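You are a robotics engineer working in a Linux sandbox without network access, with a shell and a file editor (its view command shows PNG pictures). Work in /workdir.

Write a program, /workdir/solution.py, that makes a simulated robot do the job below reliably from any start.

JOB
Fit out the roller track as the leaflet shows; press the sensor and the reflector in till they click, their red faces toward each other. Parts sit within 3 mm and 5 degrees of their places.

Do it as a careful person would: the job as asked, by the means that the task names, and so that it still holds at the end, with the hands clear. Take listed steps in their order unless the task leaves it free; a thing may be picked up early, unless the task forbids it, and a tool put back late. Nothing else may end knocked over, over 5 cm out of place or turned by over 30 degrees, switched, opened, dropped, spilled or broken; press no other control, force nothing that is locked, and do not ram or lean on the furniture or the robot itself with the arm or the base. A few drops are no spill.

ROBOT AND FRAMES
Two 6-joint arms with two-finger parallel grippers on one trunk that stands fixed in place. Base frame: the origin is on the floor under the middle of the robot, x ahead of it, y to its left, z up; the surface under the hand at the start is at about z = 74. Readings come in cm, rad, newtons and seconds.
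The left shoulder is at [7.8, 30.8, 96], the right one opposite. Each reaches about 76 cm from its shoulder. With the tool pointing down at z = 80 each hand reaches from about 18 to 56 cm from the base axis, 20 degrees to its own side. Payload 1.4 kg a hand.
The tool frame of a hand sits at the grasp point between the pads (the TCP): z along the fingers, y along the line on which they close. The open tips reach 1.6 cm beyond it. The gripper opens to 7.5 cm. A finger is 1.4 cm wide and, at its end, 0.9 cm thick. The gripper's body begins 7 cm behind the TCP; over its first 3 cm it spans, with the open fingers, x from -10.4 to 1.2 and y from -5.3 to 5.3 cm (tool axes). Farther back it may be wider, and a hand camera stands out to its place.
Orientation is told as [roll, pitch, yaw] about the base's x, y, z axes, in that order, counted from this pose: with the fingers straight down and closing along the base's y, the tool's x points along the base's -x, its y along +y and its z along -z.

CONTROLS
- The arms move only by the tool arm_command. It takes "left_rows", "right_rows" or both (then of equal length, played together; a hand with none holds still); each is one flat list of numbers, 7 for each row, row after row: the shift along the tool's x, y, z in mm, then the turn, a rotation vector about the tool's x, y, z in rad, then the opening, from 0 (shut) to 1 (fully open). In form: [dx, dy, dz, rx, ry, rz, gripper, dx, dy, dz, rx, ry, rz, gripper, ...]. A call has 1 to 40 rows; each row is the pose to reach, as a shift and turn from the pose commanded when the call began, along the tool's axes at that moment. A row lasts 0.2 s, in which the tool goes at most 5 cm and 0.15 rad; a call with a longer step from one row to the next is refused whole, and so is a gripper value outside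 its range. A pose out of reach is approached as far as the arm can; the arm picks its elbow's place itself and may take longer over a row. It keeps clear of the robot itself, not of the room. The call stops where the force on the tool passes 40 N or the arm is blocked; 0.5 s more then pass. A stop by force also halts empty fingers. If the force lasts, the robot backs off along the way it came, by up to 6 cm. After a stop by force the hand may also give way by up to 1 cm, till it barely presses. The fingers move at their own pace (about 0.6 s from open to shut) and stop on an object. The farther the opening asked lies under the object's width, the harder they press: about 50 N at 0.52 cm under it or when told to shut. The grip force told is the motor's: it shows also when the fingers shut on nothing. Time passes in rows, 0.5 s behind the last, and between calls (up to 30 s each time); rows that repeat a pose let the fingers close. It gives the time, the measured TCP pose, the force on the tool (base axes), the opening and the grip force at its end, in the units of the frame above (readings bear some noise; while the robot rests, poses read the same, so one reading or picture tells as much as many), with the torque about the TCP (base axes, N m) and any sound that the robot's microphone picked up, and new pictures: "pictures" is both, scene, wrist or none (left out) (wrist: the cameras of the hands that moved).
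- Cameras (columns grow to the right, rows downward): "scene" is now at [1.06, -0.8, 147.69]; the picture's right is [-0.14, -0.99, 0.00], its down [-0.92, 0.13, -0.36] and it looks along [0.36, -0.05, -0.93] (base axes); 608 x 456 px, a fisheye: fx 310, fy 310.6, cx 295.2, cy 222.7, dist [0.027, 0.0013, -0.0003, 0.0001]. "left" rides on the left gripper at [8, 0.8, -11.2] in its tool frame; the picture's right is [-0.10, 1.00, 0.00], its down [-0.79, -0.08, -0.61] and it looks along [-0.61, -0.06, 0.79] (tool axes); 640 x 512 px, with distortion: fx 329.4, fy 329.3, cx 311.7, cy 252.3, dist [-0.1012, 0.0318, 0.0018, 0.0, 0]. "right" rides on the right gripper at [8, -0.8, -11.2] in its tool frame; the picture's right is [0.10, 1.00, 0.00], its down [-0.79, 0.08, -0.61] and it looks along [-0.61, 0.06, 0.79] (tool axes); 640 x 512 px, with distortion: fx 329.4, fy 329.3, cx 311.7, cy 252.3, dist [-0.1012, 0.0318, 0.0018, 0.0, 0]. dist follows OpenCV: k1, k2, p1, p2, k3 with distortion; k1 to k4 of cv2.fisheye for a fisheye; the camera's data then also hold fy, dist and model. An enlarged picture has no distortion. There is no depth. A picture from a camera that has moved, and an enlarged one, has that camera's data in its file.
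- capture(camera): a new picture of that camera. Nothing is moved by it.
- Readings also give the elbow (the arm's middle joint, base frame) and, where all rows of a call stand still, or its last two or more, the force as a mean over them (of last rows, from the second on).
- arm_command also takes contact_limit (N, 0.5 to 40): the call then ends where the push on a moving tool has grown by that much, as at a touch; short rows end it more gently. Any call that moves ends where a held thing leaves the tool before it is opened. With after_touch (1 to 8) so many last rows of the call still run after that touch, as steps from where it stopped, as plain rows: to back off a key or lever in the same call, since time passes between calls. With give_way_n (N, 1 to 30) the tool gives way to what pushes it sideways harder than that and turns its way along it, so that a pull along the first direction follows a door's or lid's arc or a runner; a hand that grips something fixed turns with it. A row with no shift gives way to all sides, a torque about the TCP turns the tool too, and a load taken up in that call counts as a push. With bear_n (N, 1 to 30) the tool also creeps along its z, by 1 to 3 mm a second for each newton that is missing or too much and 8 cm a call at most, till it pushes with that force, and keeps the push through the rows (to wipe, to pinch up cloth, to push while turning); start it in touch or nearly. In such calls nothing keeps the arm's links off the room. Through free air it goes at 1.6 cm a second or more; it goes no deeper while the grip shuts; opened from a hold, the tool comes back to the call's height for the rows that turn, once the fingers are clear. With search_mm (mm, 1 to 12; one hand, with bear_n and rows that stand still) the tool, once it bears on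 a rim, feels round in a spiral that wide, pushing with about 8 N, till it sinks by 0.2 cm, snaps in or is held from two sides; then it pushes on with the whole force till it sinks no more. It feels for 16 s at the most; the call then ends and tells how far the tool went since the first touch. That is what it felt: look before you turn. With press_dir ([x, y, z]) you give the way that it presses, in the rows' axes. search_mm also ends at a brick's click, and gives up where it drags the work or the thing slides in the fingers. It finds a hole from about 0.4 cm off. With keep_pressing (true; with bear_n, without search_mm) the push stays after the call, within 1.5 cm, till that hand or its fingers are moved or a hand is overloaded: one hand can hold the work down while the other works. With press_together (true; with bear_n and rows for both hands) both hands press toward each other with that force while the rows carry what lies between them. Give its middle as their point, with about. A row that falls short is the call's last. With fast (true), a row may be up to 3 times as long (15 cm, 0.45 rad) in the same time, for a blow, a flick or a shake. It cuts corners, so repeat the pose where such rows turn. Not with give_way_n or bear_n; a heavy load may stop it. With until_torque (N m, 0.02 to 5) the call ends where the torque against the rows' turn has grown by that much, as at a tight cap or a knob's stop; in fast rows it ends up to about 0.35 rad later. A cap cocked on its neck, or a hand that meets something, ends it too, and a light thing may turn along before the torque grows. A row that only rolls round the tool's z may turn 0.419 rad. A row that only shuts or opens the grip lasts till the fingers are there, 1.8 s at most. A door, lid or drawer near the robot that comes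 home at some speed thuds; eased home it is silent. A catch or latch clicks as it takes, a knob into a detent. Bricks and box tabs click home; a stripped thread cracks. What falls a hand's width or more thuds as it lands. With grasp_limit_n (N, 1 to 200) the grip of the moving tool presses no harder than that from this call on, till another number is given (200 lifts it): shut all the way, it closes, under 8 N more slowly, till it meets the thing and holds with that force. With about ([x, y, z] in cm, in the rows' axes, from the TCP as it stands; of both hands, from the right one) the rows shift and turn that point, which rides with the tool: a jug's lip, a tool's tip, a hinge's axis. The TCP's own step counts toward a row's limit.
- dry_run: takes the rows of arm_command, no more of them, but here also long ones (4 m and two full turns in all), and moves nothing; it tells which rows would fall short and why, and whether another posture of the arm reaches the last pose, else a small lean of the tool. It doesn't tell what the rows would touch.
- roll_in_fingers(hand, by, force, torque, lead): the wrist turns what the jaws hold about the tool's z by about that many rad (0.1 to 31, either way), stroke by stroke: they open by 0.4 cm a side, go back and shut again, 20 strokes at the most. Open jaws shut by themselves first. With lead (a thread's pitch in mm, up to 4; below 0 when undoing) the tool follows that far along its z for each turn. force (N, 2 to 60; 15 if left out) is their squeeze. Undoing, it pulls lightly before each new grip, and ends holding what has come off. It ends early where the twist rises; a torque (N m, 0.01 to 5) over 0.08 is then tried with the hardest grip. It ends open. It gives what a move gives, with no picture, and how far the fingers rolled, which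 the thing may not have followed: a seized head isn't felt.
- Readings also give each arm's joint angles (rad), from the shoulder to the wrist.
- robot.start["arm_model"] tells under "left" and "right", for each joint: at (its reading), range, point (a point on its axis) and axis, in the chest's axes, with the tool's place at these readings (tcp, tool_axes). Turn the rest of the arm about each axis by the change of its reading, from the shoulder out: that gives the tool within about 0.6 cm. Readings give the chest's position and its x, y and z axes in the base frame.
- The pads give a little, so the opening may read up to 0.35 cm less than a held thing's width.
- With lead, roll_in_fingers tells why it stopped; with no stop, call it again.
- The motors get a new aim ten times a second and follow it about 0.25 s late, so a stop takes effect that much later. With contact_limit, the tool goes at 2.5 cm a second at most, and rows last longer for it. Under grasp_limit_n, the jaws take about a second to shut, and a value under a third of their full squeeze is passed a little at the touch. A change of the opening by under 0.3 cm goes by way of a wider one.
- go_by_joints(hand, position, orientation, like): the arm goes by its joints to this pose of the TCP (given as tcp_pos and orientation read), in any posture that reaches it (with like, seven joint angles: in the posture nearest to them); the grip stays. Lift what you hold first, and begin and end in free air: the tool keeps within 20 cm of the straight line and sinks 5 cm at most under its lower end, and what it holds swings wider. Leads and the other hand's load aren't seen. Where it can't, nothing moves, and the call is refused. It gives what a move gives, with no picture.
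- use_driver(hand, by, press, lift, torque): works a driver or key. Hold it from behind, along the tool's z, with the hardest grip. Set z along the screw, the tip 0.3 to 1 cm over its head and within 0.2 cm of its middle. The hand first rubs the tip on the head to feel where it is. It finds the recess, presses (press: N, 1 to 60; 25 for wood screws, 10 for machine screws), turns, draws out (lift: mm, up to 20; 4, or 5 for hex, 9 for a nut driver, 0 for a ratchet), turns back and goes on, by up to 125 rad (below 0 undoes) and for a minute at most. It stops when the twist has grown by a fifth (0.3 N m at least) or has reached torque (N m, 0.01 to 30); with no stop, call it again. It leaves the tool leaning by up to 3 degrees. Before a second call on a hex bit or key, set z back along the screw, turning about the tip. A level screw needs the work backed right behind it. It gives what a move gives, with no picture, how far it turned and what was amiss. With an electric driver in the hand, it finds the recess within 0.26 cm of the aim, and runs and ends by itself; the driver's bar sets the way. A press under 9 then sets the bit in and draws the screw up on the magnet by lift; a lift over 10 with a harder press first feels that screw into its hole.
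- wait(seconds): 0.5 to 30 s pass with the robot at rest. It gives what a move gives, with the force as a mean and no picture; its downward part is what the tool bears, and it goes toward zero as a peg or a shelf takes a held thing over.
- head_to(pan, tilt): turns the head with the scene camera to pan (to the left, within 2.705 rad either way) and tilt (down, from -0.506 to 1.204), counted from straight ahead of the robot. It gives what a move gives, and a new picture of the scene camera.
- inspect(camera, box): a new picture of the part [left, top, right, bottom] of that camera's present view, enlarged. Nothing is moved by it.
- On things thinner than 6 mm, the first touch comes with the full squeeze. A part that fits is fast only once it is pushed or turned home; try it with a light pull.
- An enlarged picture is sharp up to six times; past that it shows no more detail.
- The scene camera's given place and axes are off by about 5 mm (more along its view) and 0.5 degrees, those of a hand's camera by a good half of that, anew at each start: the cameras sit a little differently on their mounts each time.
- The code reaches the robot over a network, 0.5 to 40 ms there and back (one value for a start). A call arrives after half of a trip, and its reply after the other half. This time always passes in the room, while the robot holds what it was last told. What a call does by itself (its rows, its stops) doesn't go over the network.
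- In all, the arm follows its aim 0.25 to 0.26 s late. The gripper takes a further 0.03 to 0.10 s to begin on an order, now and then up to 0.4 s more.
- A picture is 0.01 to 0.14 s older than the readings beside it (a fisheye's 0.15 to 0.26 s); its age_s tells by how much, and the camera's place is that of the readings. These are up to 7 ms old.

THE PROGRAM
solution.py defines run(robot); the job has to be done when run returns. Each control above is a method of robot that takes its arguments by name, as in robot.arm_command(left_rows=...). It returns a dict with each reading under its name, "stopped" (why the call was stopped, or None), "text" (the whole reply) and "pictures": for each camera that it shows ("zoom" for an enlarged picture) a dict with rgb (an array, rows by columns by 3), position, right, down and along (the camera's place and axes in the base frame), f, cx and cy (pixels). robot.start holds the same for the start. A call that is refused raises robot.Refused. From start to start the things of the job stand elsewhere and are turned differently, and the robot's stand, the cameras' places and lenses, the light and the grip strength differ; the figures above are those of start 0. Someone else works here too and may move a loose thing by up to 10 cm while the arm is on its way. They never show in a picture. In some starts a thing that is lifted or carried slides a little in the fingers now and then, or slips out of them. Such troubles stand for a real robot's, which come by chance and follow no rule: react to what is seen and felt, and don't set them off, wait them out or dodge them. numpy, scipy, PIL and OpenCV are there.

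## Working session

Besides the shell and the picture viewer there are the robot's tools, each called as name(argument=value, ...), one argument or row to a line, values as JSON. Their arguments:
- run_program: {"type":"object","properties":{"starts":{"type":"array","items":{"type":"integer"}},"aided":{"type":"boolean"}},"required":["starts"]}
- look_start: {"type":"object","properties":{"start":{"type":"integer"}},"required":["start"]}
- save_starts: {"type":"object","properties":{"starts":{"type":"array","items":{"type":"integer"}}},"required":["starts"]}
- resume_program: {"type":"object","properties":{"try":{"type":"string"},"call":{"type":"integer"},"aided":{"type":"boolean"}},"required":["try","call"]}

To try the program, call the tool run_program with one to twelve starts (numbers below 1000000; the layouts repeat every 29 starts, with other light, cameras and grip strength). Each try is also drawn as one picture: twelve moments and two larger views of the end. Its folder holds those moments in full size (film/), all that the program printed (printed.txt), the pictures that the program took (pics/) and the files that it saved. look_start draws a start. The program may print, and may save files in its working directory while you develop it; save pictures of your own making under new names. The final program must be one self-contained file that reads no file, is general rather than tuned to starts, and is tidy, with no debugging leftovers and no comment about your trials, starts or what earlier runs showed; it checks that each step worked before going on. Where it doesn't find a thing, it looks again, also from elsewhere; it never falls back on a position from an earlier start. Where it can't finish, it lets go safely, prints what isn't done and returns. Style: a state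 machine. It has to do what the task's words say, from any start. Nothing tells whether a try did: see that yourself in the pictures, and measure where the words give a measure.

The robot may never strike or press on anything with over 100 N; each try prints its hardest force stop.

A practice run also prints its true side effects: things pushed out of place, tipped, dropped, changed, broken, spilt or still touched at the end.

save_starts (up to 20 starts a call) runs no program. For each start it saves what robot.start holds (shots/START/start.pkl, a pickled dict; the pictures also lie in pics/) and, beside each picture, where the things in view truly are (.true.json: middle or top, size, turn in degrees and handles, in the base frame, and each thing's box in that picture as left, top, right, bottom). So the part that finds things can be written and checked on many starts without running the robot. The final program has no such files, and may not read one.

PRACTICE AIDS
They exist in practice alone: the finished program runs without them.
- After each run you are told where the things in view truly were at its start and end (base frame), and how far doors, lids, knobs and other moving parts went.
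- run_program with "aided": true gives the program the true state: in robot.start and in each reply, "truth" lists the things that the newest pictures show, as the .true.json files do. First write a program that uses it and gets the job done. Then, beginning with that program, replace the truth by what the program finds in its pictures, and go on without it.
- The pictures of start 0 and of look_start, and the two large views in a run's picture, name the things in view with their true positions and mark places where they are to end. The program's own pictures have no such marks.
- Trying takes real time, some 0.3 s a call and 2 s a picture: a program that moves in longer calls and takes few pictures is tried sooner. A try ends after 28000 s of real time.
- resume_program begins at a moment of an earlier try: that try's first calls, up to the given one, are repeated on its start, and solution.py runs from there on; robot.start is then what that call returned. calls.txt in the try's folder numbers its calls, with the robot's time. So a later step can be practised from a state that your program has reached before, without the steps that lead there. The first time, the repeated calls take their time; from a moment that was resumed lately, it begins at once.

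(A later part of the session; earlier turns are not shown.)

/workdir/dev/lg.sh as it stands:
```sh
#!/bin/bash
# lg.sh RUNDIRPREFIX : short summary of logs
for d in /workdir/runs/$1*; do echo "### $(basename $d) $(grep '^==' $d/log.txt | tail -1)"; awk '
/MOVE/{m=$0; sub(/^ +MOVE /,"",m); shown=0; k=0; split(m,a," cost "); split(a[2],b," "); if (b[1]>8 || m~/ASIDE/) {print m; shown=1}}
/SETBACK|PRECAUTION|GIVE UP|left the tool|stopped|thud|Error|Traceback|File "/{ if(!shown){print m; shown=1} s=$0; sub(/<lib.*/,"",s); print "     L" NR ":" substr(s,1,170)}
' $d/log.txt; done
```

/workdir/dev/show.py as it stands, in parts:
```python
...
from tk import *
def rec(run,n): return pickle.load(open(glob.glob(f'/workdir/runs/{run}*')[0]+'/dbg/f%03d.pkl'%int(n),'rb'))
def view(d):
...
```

```bash
cd /workdir; sed -n 85,153p runs/021_start1/log.txt | cut -c1-210; echo ......; sed -n 808,836p runs/021_start8/log.txt | cut -c1-210
```

```text
== choose call 64 t 203 real 315
== tell_face call 64 t 203 real 321
  # PRECAUTION look at the reflector
  c65 l n29  at[-7.31 -11.14 13.69] lag[0.01 -0.11 -0.12] w7.49 F[2 -2 -1] 
  f026 locate e0.77 p1.00 s0.32 at[0.16 -0.05 -0.05][-0.2 -0.0 -0.2] sd[0.012 0.016 0.023]
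  f027 part reflector e0.73 p0.65 s1.00 at[-1.03 -14.78 1.77][-0.2 0.1 120.6] sd[0.033 0.052 0.052]
== choose call 66 t 216 real 332
  MOVE reflector right from [-1.0 -14.8 3.7] to [-2.3 -20.6 1.0] ASIDE cost 5.9 tilt 7/7 spin 0 pad [0.0 -0.1] depth 0.89 gap 1.30/1.30
== approach call 66 t 216 real 336
  c67 l n30  at[-39.68 44.94 25.66] lag[-0.10 -0.04 0.20] w7.49 F[1 -0 -3] 
  c68 r n22  at[-1.09 -14.95 11.76] lag[0.02 0.16 -0.18] w3.70 F[-8 -5 0] 
  f028 locate e0.68 p1.00 s0.56 at[-0.13 0.03 -0.06][0.1 0.4 -0.0] sd[0.006 0.009 0.012]
  f029 part reflector e0.73 p0.77 s1.00 at[-1.03 -14.75 1.81][-0.6 0.2 120.3] sd[0.035 0.028 0.057]
  f030 part side guide e0.59 p0.95 s0.58 at[1.13 -25.15 0.90][-0.1 0.1 89.6] sd[0.109 0.015 0.055]
  f031 part side guide e0.65 p0.89 s0.65 at[6.78 -30.36 0.87][-0.7 0.5 89.5] sd[0.121 0.026 0.053]
  f032 part sensor e0.67 p0.91 s1.00 at[6.19 -20.83 0.99][0.0 -0.1 -4.2] sd[0.055 0.025 0.056]
== grasp call 69 t 233 real 355
  c70 r n6  at[-0.85 -14.66 7.74] lag[-0.21 0.07 -0.31] w3.70 F[1 -1 3] 
  f033 locate e0.67 p1.00 s0.46 at[-0.15 0.11 -0.01][-0.0 0.0 0.1] sd[0.006 0.008 0.009]
  f034 part reflector e0.74 p0.77 s1.00 at[-1.04 -14.76 1.82][-0.6 0.1 119.9] sd[0.036 0.028 0.054]
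  c72 r n6  at[-1.03 -14.69 7.03] lag[-0.12 -0.01 -0.20] w3.70 F[1 0 0] 
  c73 r n6  at[-0.96 -14.76 6.54] lag[-0.23 0.01 -0.31] w3.70 F[0 -0 2] 
  c74 r n6  at[-1.05 -14.69 5.85] lag[-0.22 -0.06 -0.22] w3.70 F[1 -1 1] 
  c75 r n6  at[-1.14 -14.79 5.62] lag[-0.15 -0.00 -0.29] w3.70 F[2 -0 1] 
  c76 r n6  at[-1.18 -14.85 5.26] lag[-0.08 0.07 -0.23] w3.70 F[-2 -0 1] 
  c77 r n6  at[-1.14 -14.79 5.02] lag[-0.06 0.05 -0.29] w3.70 F[-2 -2 1] 
  c78 r n6  at[-1.07 -14.76 4.68] lag[-0.11 0.04 -0.25] w3.70 F[1 1 0] 
  # at grip [-0.02 -0.01 -0.07][-0.1 0.1 0.1]
  c79 r n4  at[-1.12 -14.76 4.52] lag[-0.06 0.04 -0.09] w0.98 F[2 2 1] 
== carry call 79 t 253 real 377
  c80 r n7  at[-1.30 -14.89 6.39] lag[0.12 0.17 0.54] w0.98 F[-0 -1 -1] 
  c81 r n4  at[-0.84 -14.25 10.70] lag[0.09 0.20 0.68] w0.98 F[-2 -3 -2] 
  c82 r n9  at[-2.41 -20.50 9.00] lag[0.10 -0.12 0.21] w0.98 F[3 1 -0] 
  c83 r n4  at[-2.18 -20.59 6.50] lag[-0.13 -0.02 -0.30] w0.98 F[-0 1 1] 
== align call 83 t 260 real 387
  f035 locate e0.65 p1.00 s0.37 at[0.03 -0.10 -0.07][0.1 -0.1 -0.2] sd[0.012 0.006 0.014]
  f036 held reflector e0.69 p0.56 s0.58 at[-2.02 -20.45 3.89][-0.5 -0.5 90.2] sd[0.065 0.027 0.089]
  # align [-0.20 -0.16 -1.99][0.0 0.6 -0.2]
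  c85 r n6  at[-2.20 -20.57 6.10] lag[-0.19 -0.04 -0.26] w0.98 F[-0 1 0] 
  c86 r n6  at[-2.36 -20.65 5.60] lag[-0.11 -0.01 -0.21] w0.98 F[-1 0 0] 
  c87 r n6  at[-2.41 -20.69 5.00] lag[-0.04 0.03 -0.05] w0.98 F[-2 -1 -0] 
  c88 r n5  at[-2.35 -20.68 4.81] lag[-0.06 0.04 -0.25] w0.98 F[0 -0 1] 
  c89 r n3  at[-2.24 -20.59 4.59] lag[-0.16 -0.03 -0.24] w0.98 F[-0 0 1] 
  f037 locate e0.60 p1.00 s0.31 at[-0.09 0.04 -0.01][-0.0 0.1 0.1] sd[0.013 0.007 0.014]
  f038 held reflector e0.63 p0.60 s0.58 at[-2.11 -20.58 1.86][0.1 -0.2 89.9] sd[0.075 0.029 0.114]
  # align [-0.15 -0.03 -0.76][-0.2 0.1 0.1]
  c91 r n6  at[-2.28 -20.66 4.33] lag[-0.18 -0.02 -0.18] w0.98 F[1 0 1] 
  c92 r n6  at[-2.34 -20.68 4.14] lag[-0.15 0.00 -0.19] w0.98 F[1 1 2] 
  c93 r n6  at[-2.32 -20.66 3.97] lag[-0.18 -0.01 -0.22] w0.98 F[1 0 0] 
  c94 r n4  at[-2.53 -20.71 3.72] lag[0.01 0.04 -0.12] w0.98 F[-0 0 0] 
  # at entry [0.18 0.05 0.11][0.2 -0.4 -0.1]
== set_down call 94 t 277 real 413
  c95 r n6  at[-2.46 -20.75 3.69] lag[0.05 0.11 -0.29] w0.98 F[-2 -0 2] 
  c96 r n6  at[-2.44 -20.72 3.70] lag[0.09 0.13 -0.50] w0.98 F[3 1 2] 
  c97 r n6  at[-2.42 -20.74 3.67] lag[0.13 0.19 -0.67] w0.98 F[2 1 2] 
  c98 r n6  at[-2.42 -20.71 3.67] lag[0.17 0.20 -0.86] w0.98 F[2 1 4] 
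== release call 98 t 284 real 421
  c99 r n3  at[-2.43 -20.72 3.70] lag[0.04 0.05 -0.20] w0.98 F[-1 -0 1] 
  c100 r n4  at[-2.35 -20.69 3.69] lag[-0.04 0.02 -0.19] w3.61 F[-0 -1 0] 
  c101 r n13  at[-2.59 -20.75 8.55] lag[0.20 0.09 0.45] w3.61 F[4 2 -1] 
== check call 101 t 290 real 429
  f039 locate e0.66 p1.00 s0.39 at[-0.02 0.11 0.04][-0.0 -0.0 0.0] sd[0.011 0.006 0.016]
  f040 part reflector e0.13 p0.60 s1.00 at[-2.33 -20.27 0.97][4.0 -6.2 89.4] sd[0.176 0.081 0.400]
  c103 r n3  at[-1.58 -20.78 10.30] lag[-0.03 0.07 0.14] w7.49 F[-6 -2 -1] 
  c104 r n21  at[-5.32 -20.12 14.42] lag[-0.12 0.06 0.22] w7.49 F[2 2 0] 
  f041 locate e0.68 p1.00 s0.50 at[0.06 -0.06 -0.12][-0.2 -0.1 0.1] sd[0.008 0.011 0.015]
  f042 part reflector e0.20 p0.38 s1.00 at[-2.37 -20.47 1.04][-2.9 1.7 89.9] sd[0.037 0.113 0.255]
  # SETBACK the reflector is not where it was put
== survey call 105 t 297 real 439
......
  # placed [-0.04 0.00 -0.01][-0.0 0.1 0.0]
== choose call 504 t 1012 real 1436
== tell_face call 504 t 1012 real 1438
  # PRECAUTION look at the reflector
  c505 r n7  at[6.87 -12.04 14.50] lag[0.07 0.05 -0.32] w7.51 F[-1 0 1] 
  f169 locate e0.64 p1.00 s0.07 at[0.09 0.02 0.08][0.3 -0.1 0.0] sd[0.036 0.016 0.047]
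  f170 part reflector e0.56 p0.87 s0.48 at[11.05 -9.81 1.00][0.0 -0.1 -168.0] sd[0.075 0.044 0.058]
== choose call 506 t 1017 real 1444
== tell_face call 506 t 1017 real 1447
  # PRECAUTION look at the reflector
  c507 r n5  at[6.93 -11.60 14.30] lag[0.10 0.11 -0.03] w7.51 F[-9 -3 -2] 
  f171 locate e0.60 p1.00 s0.07 at[-0.00 0.16 0.07][0.2 0.1 0.2] sd[0.034 0.016 0.044]
  f172 part reflector e0.39 p0.85 s0.42 at[11.03 -9.80 1.00][0.0 0.0 -168.3] sd[0.078 0.056 0.059]
== choose call 508 t 1022 real 1453
== tell_face call 508 t 1022 real 1456
  # PRECAUTION look at the reflector
  c509 r n3  at[6.94 -11.58 14.32] lag[0.07 0.10 -0.05] w7.51 F[-1 -0 0] 
  f173 locate e0.59 p1.00 s0.07 at[0.05 0.14 0.07][0.2 0.0 0.0] sd[0.033 0.016 0.043]
  f174 part reflector e0.40 p0.84 s0.42 at[11.04 -9.78 1.00][0.0 0.0 -168.3] sd[0.078 0.057 0.059]
== choose call 510 t 1028 real 1463
== tell_face call 510 t 1028 real 1465
  # PRECAUTION look at the reflector
  c511 r n3  at[6.94 -11.54 14.33] lag[0.08 0.08 -0.06] w7.51 F[-1 -1 0] 
  f175 locate e0.60 p1.00 s0.07 at[0.06 0.14 0.07][0.2 0.1 0.0] sd[0.030 0.015 0.038]
  f176 part reflector e0.41 p0.86 s0.42 at[11.04 -9.79 1.00][0.0 0.0 -168.5] sd[0.078 0.054 0.059]
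== choose call 512 t 1032 real 1470
== tell_face call 512 t 1032 real 1472
  # PRECAUTION look at the reflector
  # GIVE UP the reflector's red face does not show
```

```bash
cd /workdir; sed -n '/def sensor_shape/,/^def [a-q]/p;/def reflector_shape/,/^def /p' src/20_shapes.py | head -70; sed -n '/def paint_match/,/^def /p;/    def paint/,/    def [a-o]/p' src/30_vision.py; grep -n "PAINT" -A14 src/30_vision.py | head -40
```

```text
def sensor_shape():
    return Shape([Solid(box(0.985, 0.96, (0, 3.29)), paint="blue"),
                  Solid(box((0.41, 1.05), 0.7, (1.0, 3.41)), paint="glass"),
                  Solid(box(0.48, 0.48, (-1.0, 0)), paint="dark"),
                  rod([(-1.8, 0.38), (-0.9, 0.38)], None, z=1.13)], step=0.2)


def reflector_shape():
def reflector_shape():
    return Shape([Solid(box(0.51, 1.495, (0, 3.83)), paint="white"),
    return Shape([Solid(box(0.51, 1.495, (0, 3.83)), paint="white"),
                  Solid(box((-0.58, -0.4), 1.18, (1.13, 3.53)), paint="glass", smooth=True),
                  Solid(box((-0.58, -0.4), 1.18, (1.13, 3.53)), paint="glass", smooth=True),
                  Solid(box(0.25, 0.87, (-1.0, 0)), paint="dark")], step=0.2)
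                  Solid(box(0.25, 0.87, (-1.0, 0)), paint="dark")], step=0.2)




# The gripper in its tool frame. A finger is given with its inner face at y = 0.
# The gripper in its tool frame. A finger is given with its inner face at y = 0.
FINGER_SECTIONS = [box((-0.52, 0.68), (0.0, 0.27), (1.6, 1.6)), box((-2.63, 0.66), (0.03, 0.75), (-1.02, -1.02)),
FINGER_SECTIONS = [box((-0.52, 0.68), (0.0, 0.27), (1.6, 1.6)), box((-2.63, 0.66), (0.03, 0.75), (-1.02, -1.02)),
                   box((-5.42, 0.70), (0.33, 1.94), (-4.0, -4.0)), box((-9.5, 0.7), (0.3, 2.4), (-5.3, -7.0))]
                   box((-5.42, 0.70), (0.33, 1.94), (-4.0, -4.0)), box((-9.5, 0.7), (0.3, 2.4), (-5.3, -7.0))]
PALM = Solid(box((-10.0, 0.9), 4.6, (-9.0, -6.45)), box((-7.5, -1.3), 3.1, (-14.0, -9.0)))
PALM = Solid(box((-10.0, 0.9), 4.6, (-9.0, -6.45)), box((-7.5, -1.3), 3.1, (-14.0, -9.0)))




def finger_solids(width, sections=4):
def finger_solids(width, sections=4):
    def paint(self, name):
        """How much each pixel looks like the paint, from 0 to 1."""
        if "hsv" not in self.cache:
            self.cache["hsv"] = cv2.split(cv2.cvtColor(cv2.GaussianBlur(self.rgb / self.tint, (3, 3), 0), cv2.COLOR_RGB2HSV))
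        if name not in self.cache:
            hue, saturation, value = self.cache["hsv"]
            if name in HUES:
                middle, half = HUES[name]
                off = np.abs((hue - middle + 180) % 360 - 180)
                likeness = ramp(off, half + 6, half) * ramp(saturation, 0.35, 0.5) * ramp(value, 20, 35)
            elif name in ("black", "dark"):
                likeness = ramp(value, 85, 55) if name == "black" else ramp(value, 130, 85)
            elif name == "mat":
                likeness = ramp(np.abs(hue - 145), 55, 40) * ramp(saturation, 0.1, 0.18)
            elif name == "white":
                likeness = ramp(saturation, 0.5, 0.3) * (1 - 0.7 * self.paint("mat")) * (0.6 * ramp(value, 40, 70) + 0.4 * ramp(value, 110, 170))
            else:
                likeness = ramp(saturation, 0.32, 0.22) * (1 - self.paint("mat")) * ramp(value, 35, 60)
            self.cache[name] = likeness.astype(np.float32)
        return self.cache[name]


HUES = {"red": (0, 10), "glass": (5, 22), "orange": (13, 8), "yellow": (46, 10), "blue": (212, 14)}


class Fit:
    """A shape's pose as a view shows it."""

    def __init__(self, frame, covariance, edges=0.0, paint=0.0, share=0.0):
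        self.pose, self.covariance = frame, covariance
        self.edges, self.paint, self.share = edges, paint, share

    @property
    def merit(self):
def paint_match(view, shape, frame):
    """How well the picture has the shape's colours where its faces would be."""
    if not len(shape.spots):
        return 1.0
    index = shape.spots_seen(local(frame, view.eye))
    index = index[view.shows(place(frame, shape.spots[index]))]
    pixels = view.project(place(frame, shape.spots[index]))[0]
    match, total = 0.0, 1e-6
    for name in np.unique(shape.paints[index]):
        values = sample(view.paint(name), pixels[shape.paints[index] == name])
        weight = np.sqrt(len(values))
        match, total = match + weight * values.mean(), total + weight
    return match / total


def outline_scores(view, grain, shape, frames):
```

```bash
cd /workdir/dev; python show.py 021_start1 27 34 36 38 40 42 021_start8:170 021_start8:172 -r -s380
```

```text
(no output)
```

View /workdir/pics/show.png

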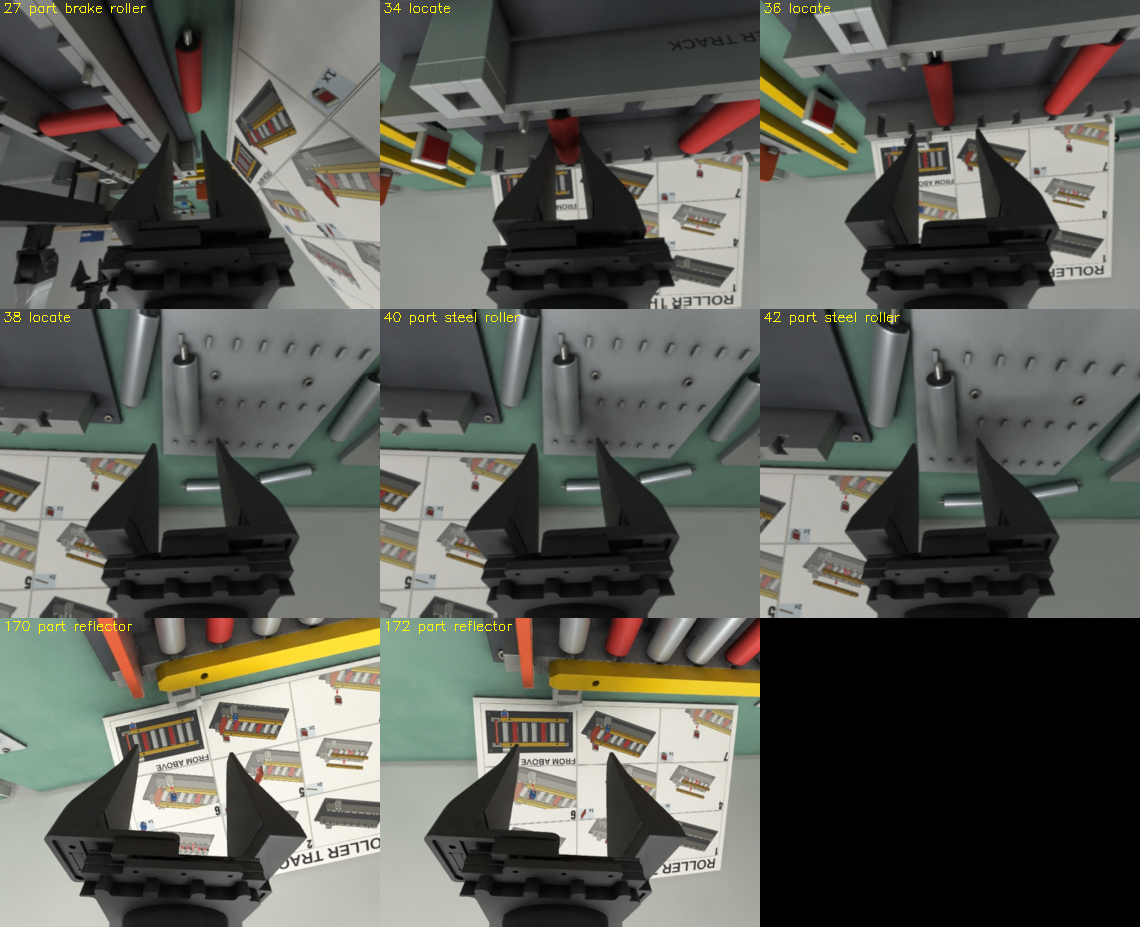

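```bash
cd /workdir/dev; sed -i "s|glob.glob(f'/workdir/runs/{run}\*')\[0\]|sorted(glob.glob(f'/workdir/runs/{run}*'))[0]|" show.py; sed -i 's|for d in /workdir/runs/$1\*; do|for d in $(ls -d /workdir/runs/$1 2>/dev/null \|\| ls -d /workdir/runs/$1*); do|' lg.sh; python show.py 021_start1 27 34 36 38 40 42 -r -s380
```

```text
(no output)
```

View /workdir/pics/show.png

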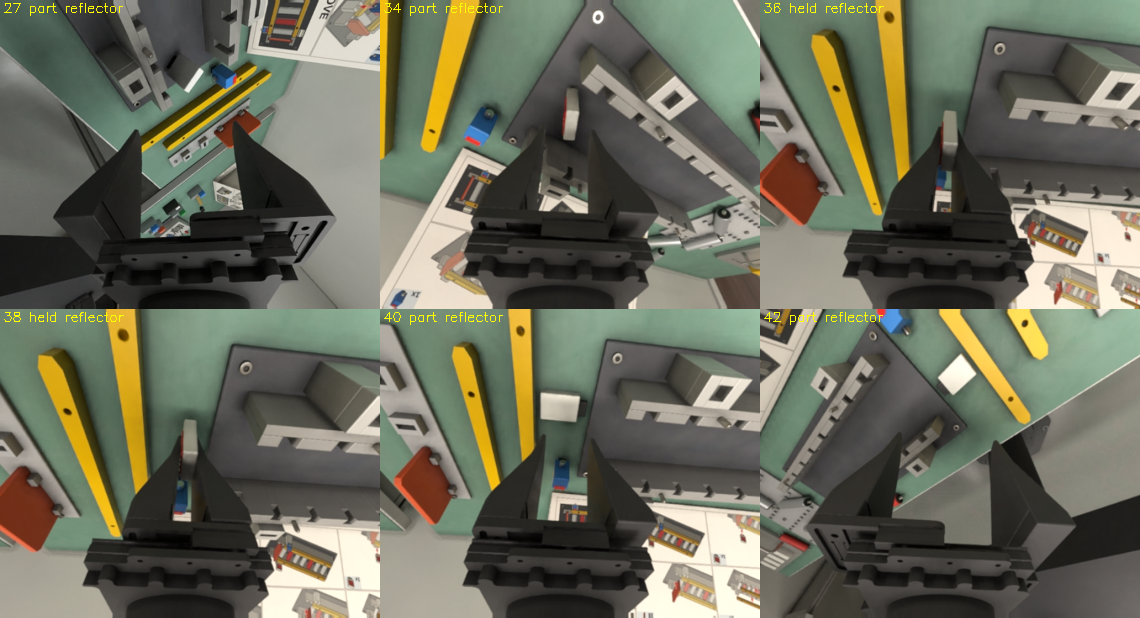

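```bash
cd /workdir; sed -n 975,1180p runs/021_start1/log.txt | grep -v "^  c\|locate" | cut -c1-170; sed -n 1125,1144p runs/021_start1/log.txt | cut -c1-150; sed -n '/^TRACK/,/^def roller_shape/p' src/20_shapes.py
```

```text
== check call 607 t 1239 real 1710
  f215 part sensor e0.51 p0.90 s0.99 at[-7.37 -10.72 6.20][-0.1 0.0 0.0] sd[0.044 0.017 0.064]
  # placed [-0.03 0.02 -0.00][0.1 -0.0 -0.0]
== choose call 608 t 1239 real 1713
  MOVE reflector right from [-2.5 -21.8 0.6] to [-2.3 -22.6 1.0] ASIDE cost 15.3 tilt 44/45 spin 0 pad [-1.3 0.0] depth 3.62 gap 1.30/1.30
== approach call 608 t 1239 real 1715
  f217 part reflector e0.70 p0.89 s1.00 at[-2.35 -19.84 0.82][71.5 -71.2 68.0] sd[0.024 0.104 0.060]
  # PRECAUTION ('new grip', <lib.Part object at 0x7fe0981e0bb0>)
== choose call 610 t 1246 real 1723
  MOVE reflector right from [-2.3 -21.7 0.7] to [-2.3 -22.7 0.6] ASIDE cost 25.2 tilt 40/37 spin 0 pad [-0.8 0.0] depth 2.76 gap 1.30/1.30
== approach call 610 t 1246 real 1725
  f219 part reflector e0.64 p0.91 s1.00 at[-2.36 -19.60 0.62][69.4 -69.2 69.4] sd[0.020 0.061 0.043]
== grasp call 612 t 1251 real 1733
  f221 part reflector e0.67 p0.86 s1.00 at[-2.37 -19.51 0.65][69.2 -69.4 69.1] sd[0.022 0.069 0.036]
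  # at grip [0.17 0.01 0.02][0.1 -0.2 -0.1]
== carry call 623 t 1271 real 1754
== align call 627 t 1276 real 1763
  f223 held reflector e0.63 p0.58 s0.68 at[-2.12 -22.63 3.49][69.1 -69.1 69.2] sd[0.041 0.132 0.043]
  # align [-0.13 -0.05 -2.02][0.2 -0.1 0.1]
  f225 held reflector e0.60 p0.59 s0.67 at[-2.11 -22.67 1.49][68.8 -68.8 69.7] sd[0.040 0.137 0.044]
  # align [-0.15 -0.03 -0.85][0.7 0.0 -0.0]
  # at entry [-0.01 -0.07 -0.10][0.0 0.3 -0.2]
== set_down call 638 t 1293 real 1786
== release call 642 t 1300 real 1795
== check call 645 t 1306 real 1800
  f227 part reflector e0.63 p0.88 s1.00 at[-2.23 -22.64 0.63][69.0 -69.2 69.3] sd[0.018 0.065 0.040]
  # placed [-0.02 -0.03 -0.05][0.2 -0.0 0.1]
== choose call 646 t 1306 real 1802
  MOVE reflector right from [-2.2 -24.6 0.6] to [-2.3 -24.6 1.0] ASIDE cost 14.3 tilt 44/45 spin 0 pad [-1.3 0.0] depth 3.62 gap 1.30/1.30
== approach call 646 t 1306 real 1805
  f229 part reflector e0.60 p0.86 s1.00 at[-2.24 -22.64 0.63][69.0 -69.2 69.2] sd[0.019 0.069 0.041]
== grasp call 648 t 1311 real 1811
  f231 part reflector e0.64 p0.71 s1.00 at[-2.24 -22.93 0.79][69.1 -71.0 69.3] sd[0.027 0.113 0.043]
  # at grip [-0.01 -0.02 -0.11][-0.1 0.1 -0.1]
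== carry call 659 t 1329 real 1831
== align call 663 t 1341 real 1847
  f233 held reflector e0.49 p0.84 s0.64 at[-2.09 -24.63 2.90][0.7 0.7 -89.4] sd[0.087 0.075 0.234]
  # align [-0.18 0.12 -0.98][-0.9 -0.1 -0.6]
  f235 held reflector e0.41 p0.84 s0.65 at[-2.28 -24.80 1.81][-0.3 0.5 -90.2] sd[0.076 0.036 0.158]
  # align [-0.02 0.21 -0.71][-0.1 -0.5 0.2]
  # at entry [0.03 0.04 -0.08][0.2 -0.1 0.1]
== set_down call 670 t 1352 real 1863
== release call 672 t 1356 real 1867
== check call 675 t 1361 real 1873
  f237 part reflector e0.78 p0.85 s1.00 at[-2.23 -24.08 0.26][4.7 8.6 -89.6] sd[0.037 0.059 0.253]
  # placed [-0.02 -0.52 0.74][-8.4 -2.5 -0.2]
== choose call 676 t 1361 real 1875
  MOVE reflector right from [-2.1 -24.4 2.2] to [7.4 -10.7 6.2] cost 1.9 tilt 28/29 spin -2 pad [0.0 0.3] depth 1.38 gap 1.30/1.30
== approach call 676 t 1361 real 1875
  f239 part reflector e0.63 p0.68 s1.00 at[-1.91 -24.73 0.60][-0.1 0.4 -89.3] sd[0.159 0.024 0.227]
== grasp call 678 t 1366 real 1882
  f241 part reflector e0.66 p0.63 s1.00 at[-2.22 -24.75 0.98][0.3 0.0 -89.1] sd[0.063 0.012 0.049]
  # at grip [0.08 0.09 -0.04][0.1 -0.2 0.0]
== carry call 688 t 1384 real 1899
== align call 692 t 1395 real 1914
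  f243 held reflector e0.64 p0.53 s0.67 at[7.57 -11.34 8.60][-4.4 0.2 -0.1] sd[0.013 0.107 0.068]
  # align [-0.18 0.38 -0.52][4.4 -0.2 0.1]
  f245 held reflector e0.67 p0.51 s0.68 at[7.21 -10.56 8.25][0.2 0.0 0.1] sd[0.013 0.098 0.043]
  # align [0.19 -0.13 -0.95][-0.2 -0.0 -0.1]
  # at entry [0.02 -0.00 -0.08][0.1 -0.1 0.1]
== insert call 703 t 1413 real 1943
  # inserted [-0.02 -0.07 -0.98][-0.2 0.2 0.0]
  # inserted [-0.08 -0.15 -0.96][-0.6 0.1 0.1]
  # inserted [-0.05 -0.25 -0.97][-0.8 0.0 -0.1]
  f247 held reflector e0.65 p0.50 s0.70 at[7.52 -10.47 7.19][1.2 0.1 -0.2] sd[0.012 0.107 0.044]
  # seen [-0.12 -0.19 -1.00][-1.0 -0.1 0.2]
== back_out call 709 t 1432 real 1970
  # SETBACK the reflector did not go in
== align call 710 t 1436 real 1975
  f249 held reflector e0.69 p0.52 s0.67 at[7.41 -10.69 8.88][0.4 0.7 -0.2] sd[0.013 0.094 0.043]
  # align [-0.05 0.01 -0.78][-0.4 -0.7 0.2]
  f251 held reflector e0.69 p0.55 s0.67 at[7.27 -10.85 8.02][-0.6 0.0 0.2] sd[0.013 0.086 0.043]
  # align [0.13 0.11 -0.72][0.6 -0.0 -0.2]
  # at entry [-0.04 -0.05 -0.02][-0.1 0.2 -0.0]
== insert call 722 t 1454 real 2004
  # inserted [-0.05 -0.01 -1.00][-0.1 0.4 0.0]
  # inserted [-0.11 -0.08 -1.00][-0.6 0.4 0.1]
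  # inserted [-0.08 -0.17 -0.98][-0.9 0.4 0.1]
  f253 held reflector e0.66 p0.51 s0.70 at[7.51 -10.40 7.20][1.1 -0.3 -0.3] sd[0.012 0.106 0.044]
  # seen [-0.11 -0.30 -1.00][-1.1 0.3 0.3]
== back_out call 727 t 1472 real 2029
  # SETBACK the reflector did not go in
== align call 728 t 1475 real 2032
  f255 held reflector e0.65 p0.53 s0.68 at[7.37 -10.58 8.77][0.3 0.6 -0.4] sd[0.013 0.105 0.044]
  c699 r n7  at[7.29 -10.96 11.44] lag[0.06 0.04 -0.13] w1.00 F[-4 -0 1] 
  c700 r n6  at[7.30 -11.05 11.15] lag[0.07 0.05 -0.04] w1.00 F[-11 -3 0] 
  c701 r n6  at[7.33 -11.02 11.17] lag[0.05 -0.01 -0.26] w1.00 F[0 1 1] 
  c702 r n6  at[7.35 -11.03 11.05] lag[0.02 -0.04 -0.34] w1.00 F[1 0 1] 
  c703 r n6  at[7.31 -11.09 10.70] lag[0.05 -0.02 -0.19] w1.00 F[-3 -1 -1] 
  # at entry [0.02 -0.00 -0.08][0.1 -0.1 0.1]
== insert call 703 t 1413 real 1943
  c704 r n6  at[7.39 -11.14 10.52] lag[-0.03 0.03 -0.31] w1.00 F[1 1 3] 
  c705 r n6  at[7.39 -11.15 10.49] lag[-0.07 0.07 -0.58] w1.00 F[-10 -4 2] 
  c706 r n6  at[7.34 -11.02 10.50] lag[-0.06 -0.02 -0.89] w1.00 F[0 -0 3] 
  # inserted [-0.02 -0.07 -0.98][-0.2 0.2 0.0]
  c707 r n32  at[7.40 -10.94 10.48] lag[-0.12 -0.10 -1.07] w1.00 F[-2 -1 2] 
  # inserted [-0.08 -0.15 -0.96][-0.6 0.1 0.1]
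  c708 r n32  at[7.37 -10.84 10.49] lag[-0.09 -0.20 -1.28] w1.00 F[4 1 4] 
  # inserted [-0.05 -0.25 -0.97][-0.8 0.0 -0.1]
  f246 locate e0.67 p1.00 s0.11 at[-0.11 0.06 -0.06][-0.1 -0.1 0.2] sd[0.012 0.033 0.028]
  f247 held reflector e0.65 p0.50 s0.70 at[7.52 -10.47 7.19][1.2 0.1 -0.2] sd[0.012 0.107 0.044]
  # seen [-0.12 -0.19 -1.00][-1.0 -0.1 0.2]
== back_out call 709 t 1432 real 1970
  # SETBACK the reflector did not go in
TRACK = Shape(track_solids(), step=0.4)
FIXTURES = Shape(TRACK.solids + fixture_solids(), step=0.4)
PALLET = [Solid(box((-9.1, 15.3), (51.4, 80), (0, 1.25))), Solid(box((-3.0, 10), (52.5, 54.5), (0, 5.5))), Solid(box((-8.5, 14.5), (54.5, 80), (0, 4.0)))]
NEXT_BENCH = [Solid(box((-35, 45), (-75, -53), (0, 5.5)))]
LEAFLET = Shape([Solid(box((0, 0.3), 21.1, (0.15, 0.15)), box((14.7, 15.0), 21.1, (25.5, 25.5)), smooth=True)], step=1.0)
LEAFLET_BULK = [Solid(box((-0.1, 20), 21.2, (0, 0)), box((14.5, 20), 21.2, (26.5, 26.5)))]
BENCH_X, BENCH_Y = (-15.1, 40.0), (-48.5, 62.0)
BENCH_TOP = Shape([Solid(box((-15.1, 60), (-48.5, 90), (-3, 0)))], step=1.0)
TRACK_BULK = ([Solid(box((side * 4.41, side * 5.99), 16.3, (0, RAIL_TOP))) for side in (-1, 1)]
              + [Solid(box((side * 6.1, side * 8.5), (SOCKET_Y - 1.39, SOCKET_Y + 1.39), (0, POST_TOP))) for side in (-1, 1)])


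def roller_shape(paint):
```

```bash
cd /workdir/dev; python show.py 021_start1 237 241 245 247 249 251 -c -s480; sed -n '/^def fixture_solids/,/^TRACK/p' ../src/20_shapes.py
```

```text
def fixture_solids():
    """The roller tray and the holder strip, which are bolted to the bench beside the track."""
    solids = [Solid(box((-10.5, 14.45), (23.3, 43.25), (0, 0.6))), Solid(box((-8.0, 16.9), (-41.05, -35.9), (0, 0.6)))]
    solids += [Solid(box(0.37, 0.17, (0.6, 1.0)) + at) for at in lattice([-7.5, -0.9, 4.9, 11.5], 24.9 + 2.4 * np.arange(8), [0])]
    solids += [Solid(box(1.07, 1.39, (0.6, 1.8)) + (x, -38.5, 0)) for x in (-4.1, 1.3)]
    solids += [Solid(box(0.59, 0.34, (0.6, 1.75)) + at) for at in lattice([6.6, 13.4], [-39.3, -37.7], [0])]
    return solids + [Solid(*[ring((x, y, z), 0.42) for z in (0.6, 0.97)]) for x, y in ((2, 28.5), (2, 38.1), (-6.9, -38.5), (15.9, -38.5))]


TRACK = Shape(track_solids(), step=0.4)
```

View /workdir/pics/show.png

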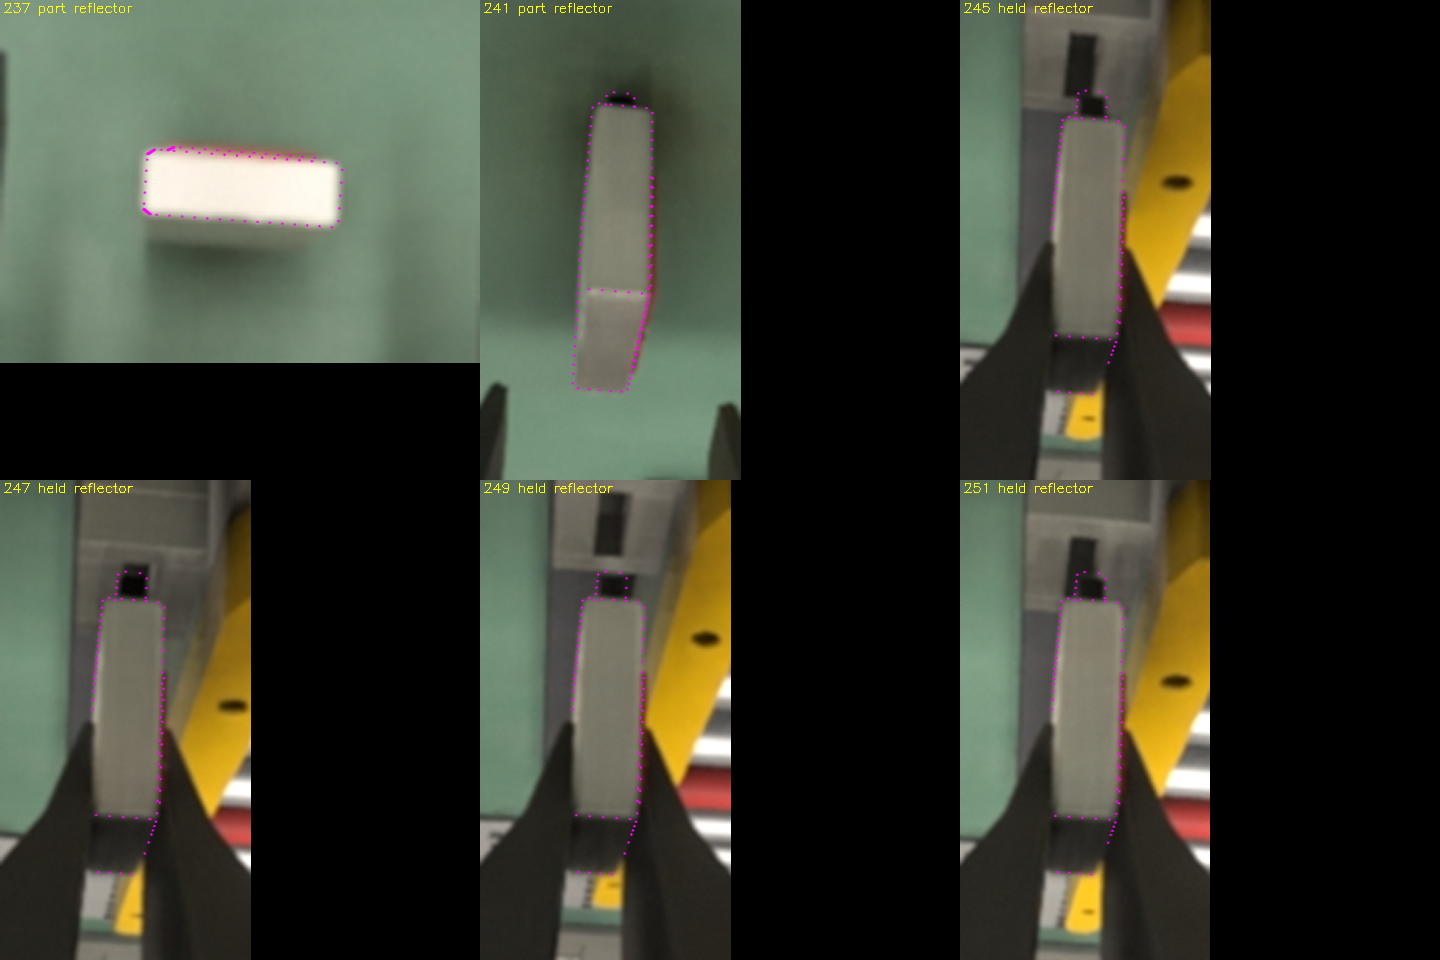

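```bash
cd /workdir; p(){ echo "--- $1 $2"; sed -n $2p runs/$1/log.txt | cut -c1-135; }; p 021_start1 292,309; p 021_start10 172,189; p 021_start10 752,772
```

```text
--- 021_start1 292,309
  f073 part steel roller e0.49 p0.96 s0.48 at[2.42 25.43 1.65][-0.0 0.0 62.3] sd[0.026 0.025 0.059]
== grasp call 194 t 480 real 714
  c195 l n6  at[10.24 33.56 5.96] lag[-0.05 0.04 -0.53] w4.85 F[0 1 1] 
  f074 locate e0.67 p1.00 s0.13 at[0.05 0.06 -0.01][0.1 -0.0 0.1] sd[0.043 0.016 0.049]
  f075 part steel roller e0.64 p0.98 s1.00 at[10.32 33.41 1.71][0.0 -0.2 -0.8] sd[0.033 0.010 0.045]
  c197 l n6  at[10.17 33.50 5.27] lag[-0.11 -0.02 -0.47] w4.85 F[3 1 1] 
  c198 l n6  at[10.02 33.42 4.45] lag[-0.03 0.00 -0.25] w4.85 F[1 0 1] 
  c199 l n5  at[9.94 33.43 4.05] lag[0.05 -0.01 -0.33] w4.85 F[-1 -0 1] 
  c200 l n6  at[10.08 33.44 3.81] lag[-0.03 -0.03 -0.39] w4.85 F[-3 -1 2] 
  c201 l n6  at[9.97 33.42 3.53] lag[0.05 -0.03 -0.41] w4.85 F[1 0 0] 
  c202 l n6  at[9.98 33.38 3.16] lag[0.07 0.01 -0.34] w4.85 F[-2 -0 0] 
  c203 l n6  at[10.05 33.38 2.96] lag[0.03 0.02 -0.44] w4.85 F[-2 -1 1] 
  c204 l n4  at[10.06 33.30 2.66] lag[0.01 0.12 -0.33] w4.85 F[4 2 0] 
  # at grip [-0.03 0.11 0.11][-0.0 -0.1 0.1]
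  c205 l n4  at[10.09 33.30 2.63] lag[-0.02 0.12 -0.30] w2.80 F[-0 0 1] 
  c206 l n4  at[10.11 33.31 2.62] lag[-0.04 0.11 -0.29] w4.83 F[2 -1 0] 
  c207 l n8  at[9.84 33.25 6.38] lag[0.23 0.17 0.45] w4.83 F[-3 -1 -1] 
  # SETBACK the grip on the steel roller missed
--- 021_start10 172,189
== grasp call 120 t 284 real 418
  c121 l n5  at[4.01 26.05 6.38] lag[-0.12 0.00 -0.27] w4.82 F[-0 -1 1] 
  f041 locate e0.61 p1.00 s0.26 at[0.01 0.06 -0.05][-0.0 -0.0 0.1] sd[0.026 0.008 0.028]
  f042 part steel roller e0.33 p1.00 s1.00 at[4.31 25.97 1.65][-0.0 -0.0 10.0] sd[0.035 0.014 0.054]
  c123 l n6  at[3.97 25.92 5.78] lag[-0.09 0.02 -0.21] w4.82 F[0 0 1] 
  c124 l n6  at[3.80 25.88 5.09] lag[0.09 0.06 -0.12] w4.82 F[-2 -1 0] 
  c125 l n6  at[3.87 25.88 4.56] lag[0.14 0.08 -0.19] w4.82 F[-1 1 2] 
  c126 l n5  at[4.14 25.89 4.22] lag[-0.06 0.10 -0.36] w4.82 F[-1 -1 0] 
  c127 l n2  at[4.07 25.88 4.02] lag[-0.08 0.12 -0.32] w4.82 F[1 -1 2] 
  c128 l n6  at[3.96 25.93 3.61] lag[-0.02 0.09 -0.20] w4.82 F[-1 0 1] 
  c129 l n6  at[4.02 25.90 3.41] lag[-0.06 0.12 -0.31] w4.82 F[1 0 1] 
  c130 l n6  at[3.96 25.92 3.12] lag[-0.01 0.11 -0.31] w4.82 F[-1 1 -1] 
  c131 l n5  at[3.93 25.95 2.68] lag[0.03 0.07 -0.14] w4.82 F[-3 0 1] 
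  # at grip [0.06 -0.04 0.18][-0.1 -0.2 0.0]
  c132 l n4  at[3.96 25.93 2.70] lag[0.00 0.09 -0.15] w2.80 F[0 -1 1] 
  c133 l n4  at[4.02 25.94 2.70] lag[-0.06 0.08 -0.15] w4.76 F[0 0 1] 
  c134 l n8  at[3.75 25.97 6.56] lag[0.21 0.06 0.48] w4.76 F[-0 0 -1] 
  # SETBACK the grip on the steel roller missed
--- 021_start10 752,772
  c480 r n3  at[-0.02 -14.24 13.54] lag[0.09 0.01 0.55] w4.54 F[-0 -0 -2] 
  c481 r n16  at[-12.25 -32.99 11.16] lag[-0.03 0.12 0.14] w4.54 F[4 -0 -0] 
  f153 locate e0.67 p1.00 s0.16 at[0.09 0.04 -0.14][0.1 -0.0 -0.2] sd[0.067 0.035 0.213]
  f154 part sensor e0.66 p0.92 s1.00 at[-12.32 -32.85 1.00][-0.1 -0.1 175.2] sd[0.024 0.031 0.057]
== grasp call 482 t 945 real 1294
  c483 r n6  at[-12.35 -32.86 7.61] lag[-0.00 0.13 -0.17] w4.54 F[2 -1 1] 
  f155 locate e0.58 p1.00 s0.12 at[-0.16 0.12 -0.07][-0.1 0.1 0.3] sd[0.096 0.041 0.211]
  f156 part sensor e0.66 p0.92 s1.00 at[-12.35 -32.85 1.01][-0.2 -0.1 175.3] sd[0.023 0.033 0.054]
  c485 r n6  at[-12.32 -32.96 6.99] lag[-0.04 0.20 -0.14] w4.54 F[1 1 1] 
  c486 r n6  at[-12.34 -32.98 6.37] lag[-0.04 0.29 -0.12] w4.54 F[-0 2 4] 
  c487 r n6  at[-12.22 -32.82 5.79] lag[-0.17 0.20 -0.15] w4.54 F[1 -0 1] 
  c488 r n3  at[-12.36 -32.71 5.46] lag[-0.11 0.08 -0.10] w4.54 F[-0 -0 1] 
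  c489 r n6  at[-12.60 -32.77 5.01] lag[0.13 0.05 0.05] w4.54 F[0 1 3] 
  c490 r n6  at[-12.33 -32.85 4.82] lag[0.01 0.08 -0.06] w4.54 F[-0 -1 1] 
  c491 r n6  at[-12.28 -32.81 4.59] lag[-0.05 0.04 -0.13] w4.54 F[0 -0 1] 
  c492 r n5  at[-12.40 -32.83 4.14] lag[0.02 0.03 0.04] w4.54 F[3 -2 1] 
  # at grip [0.05 -0.02 0.16][-0.0 0.0 0.1]
  c493 r n4  at[-12.37 -32.85 4.13] lag[-0.00 0.05 0.05] w2.81 F[0 -0 1] 
  c494 r n4  at[-12.37 -32.85 4.11] lag[-0.00 0.05 0.07] w4.59 F[0 -0 -0] 
  c495 r n8  at[-12.54 -32.77 8.36] lag[0.17 -0.03 0.32] w4.59 F[-0 0 -2] 
  # SETBACK the grip on the sensor missed
```

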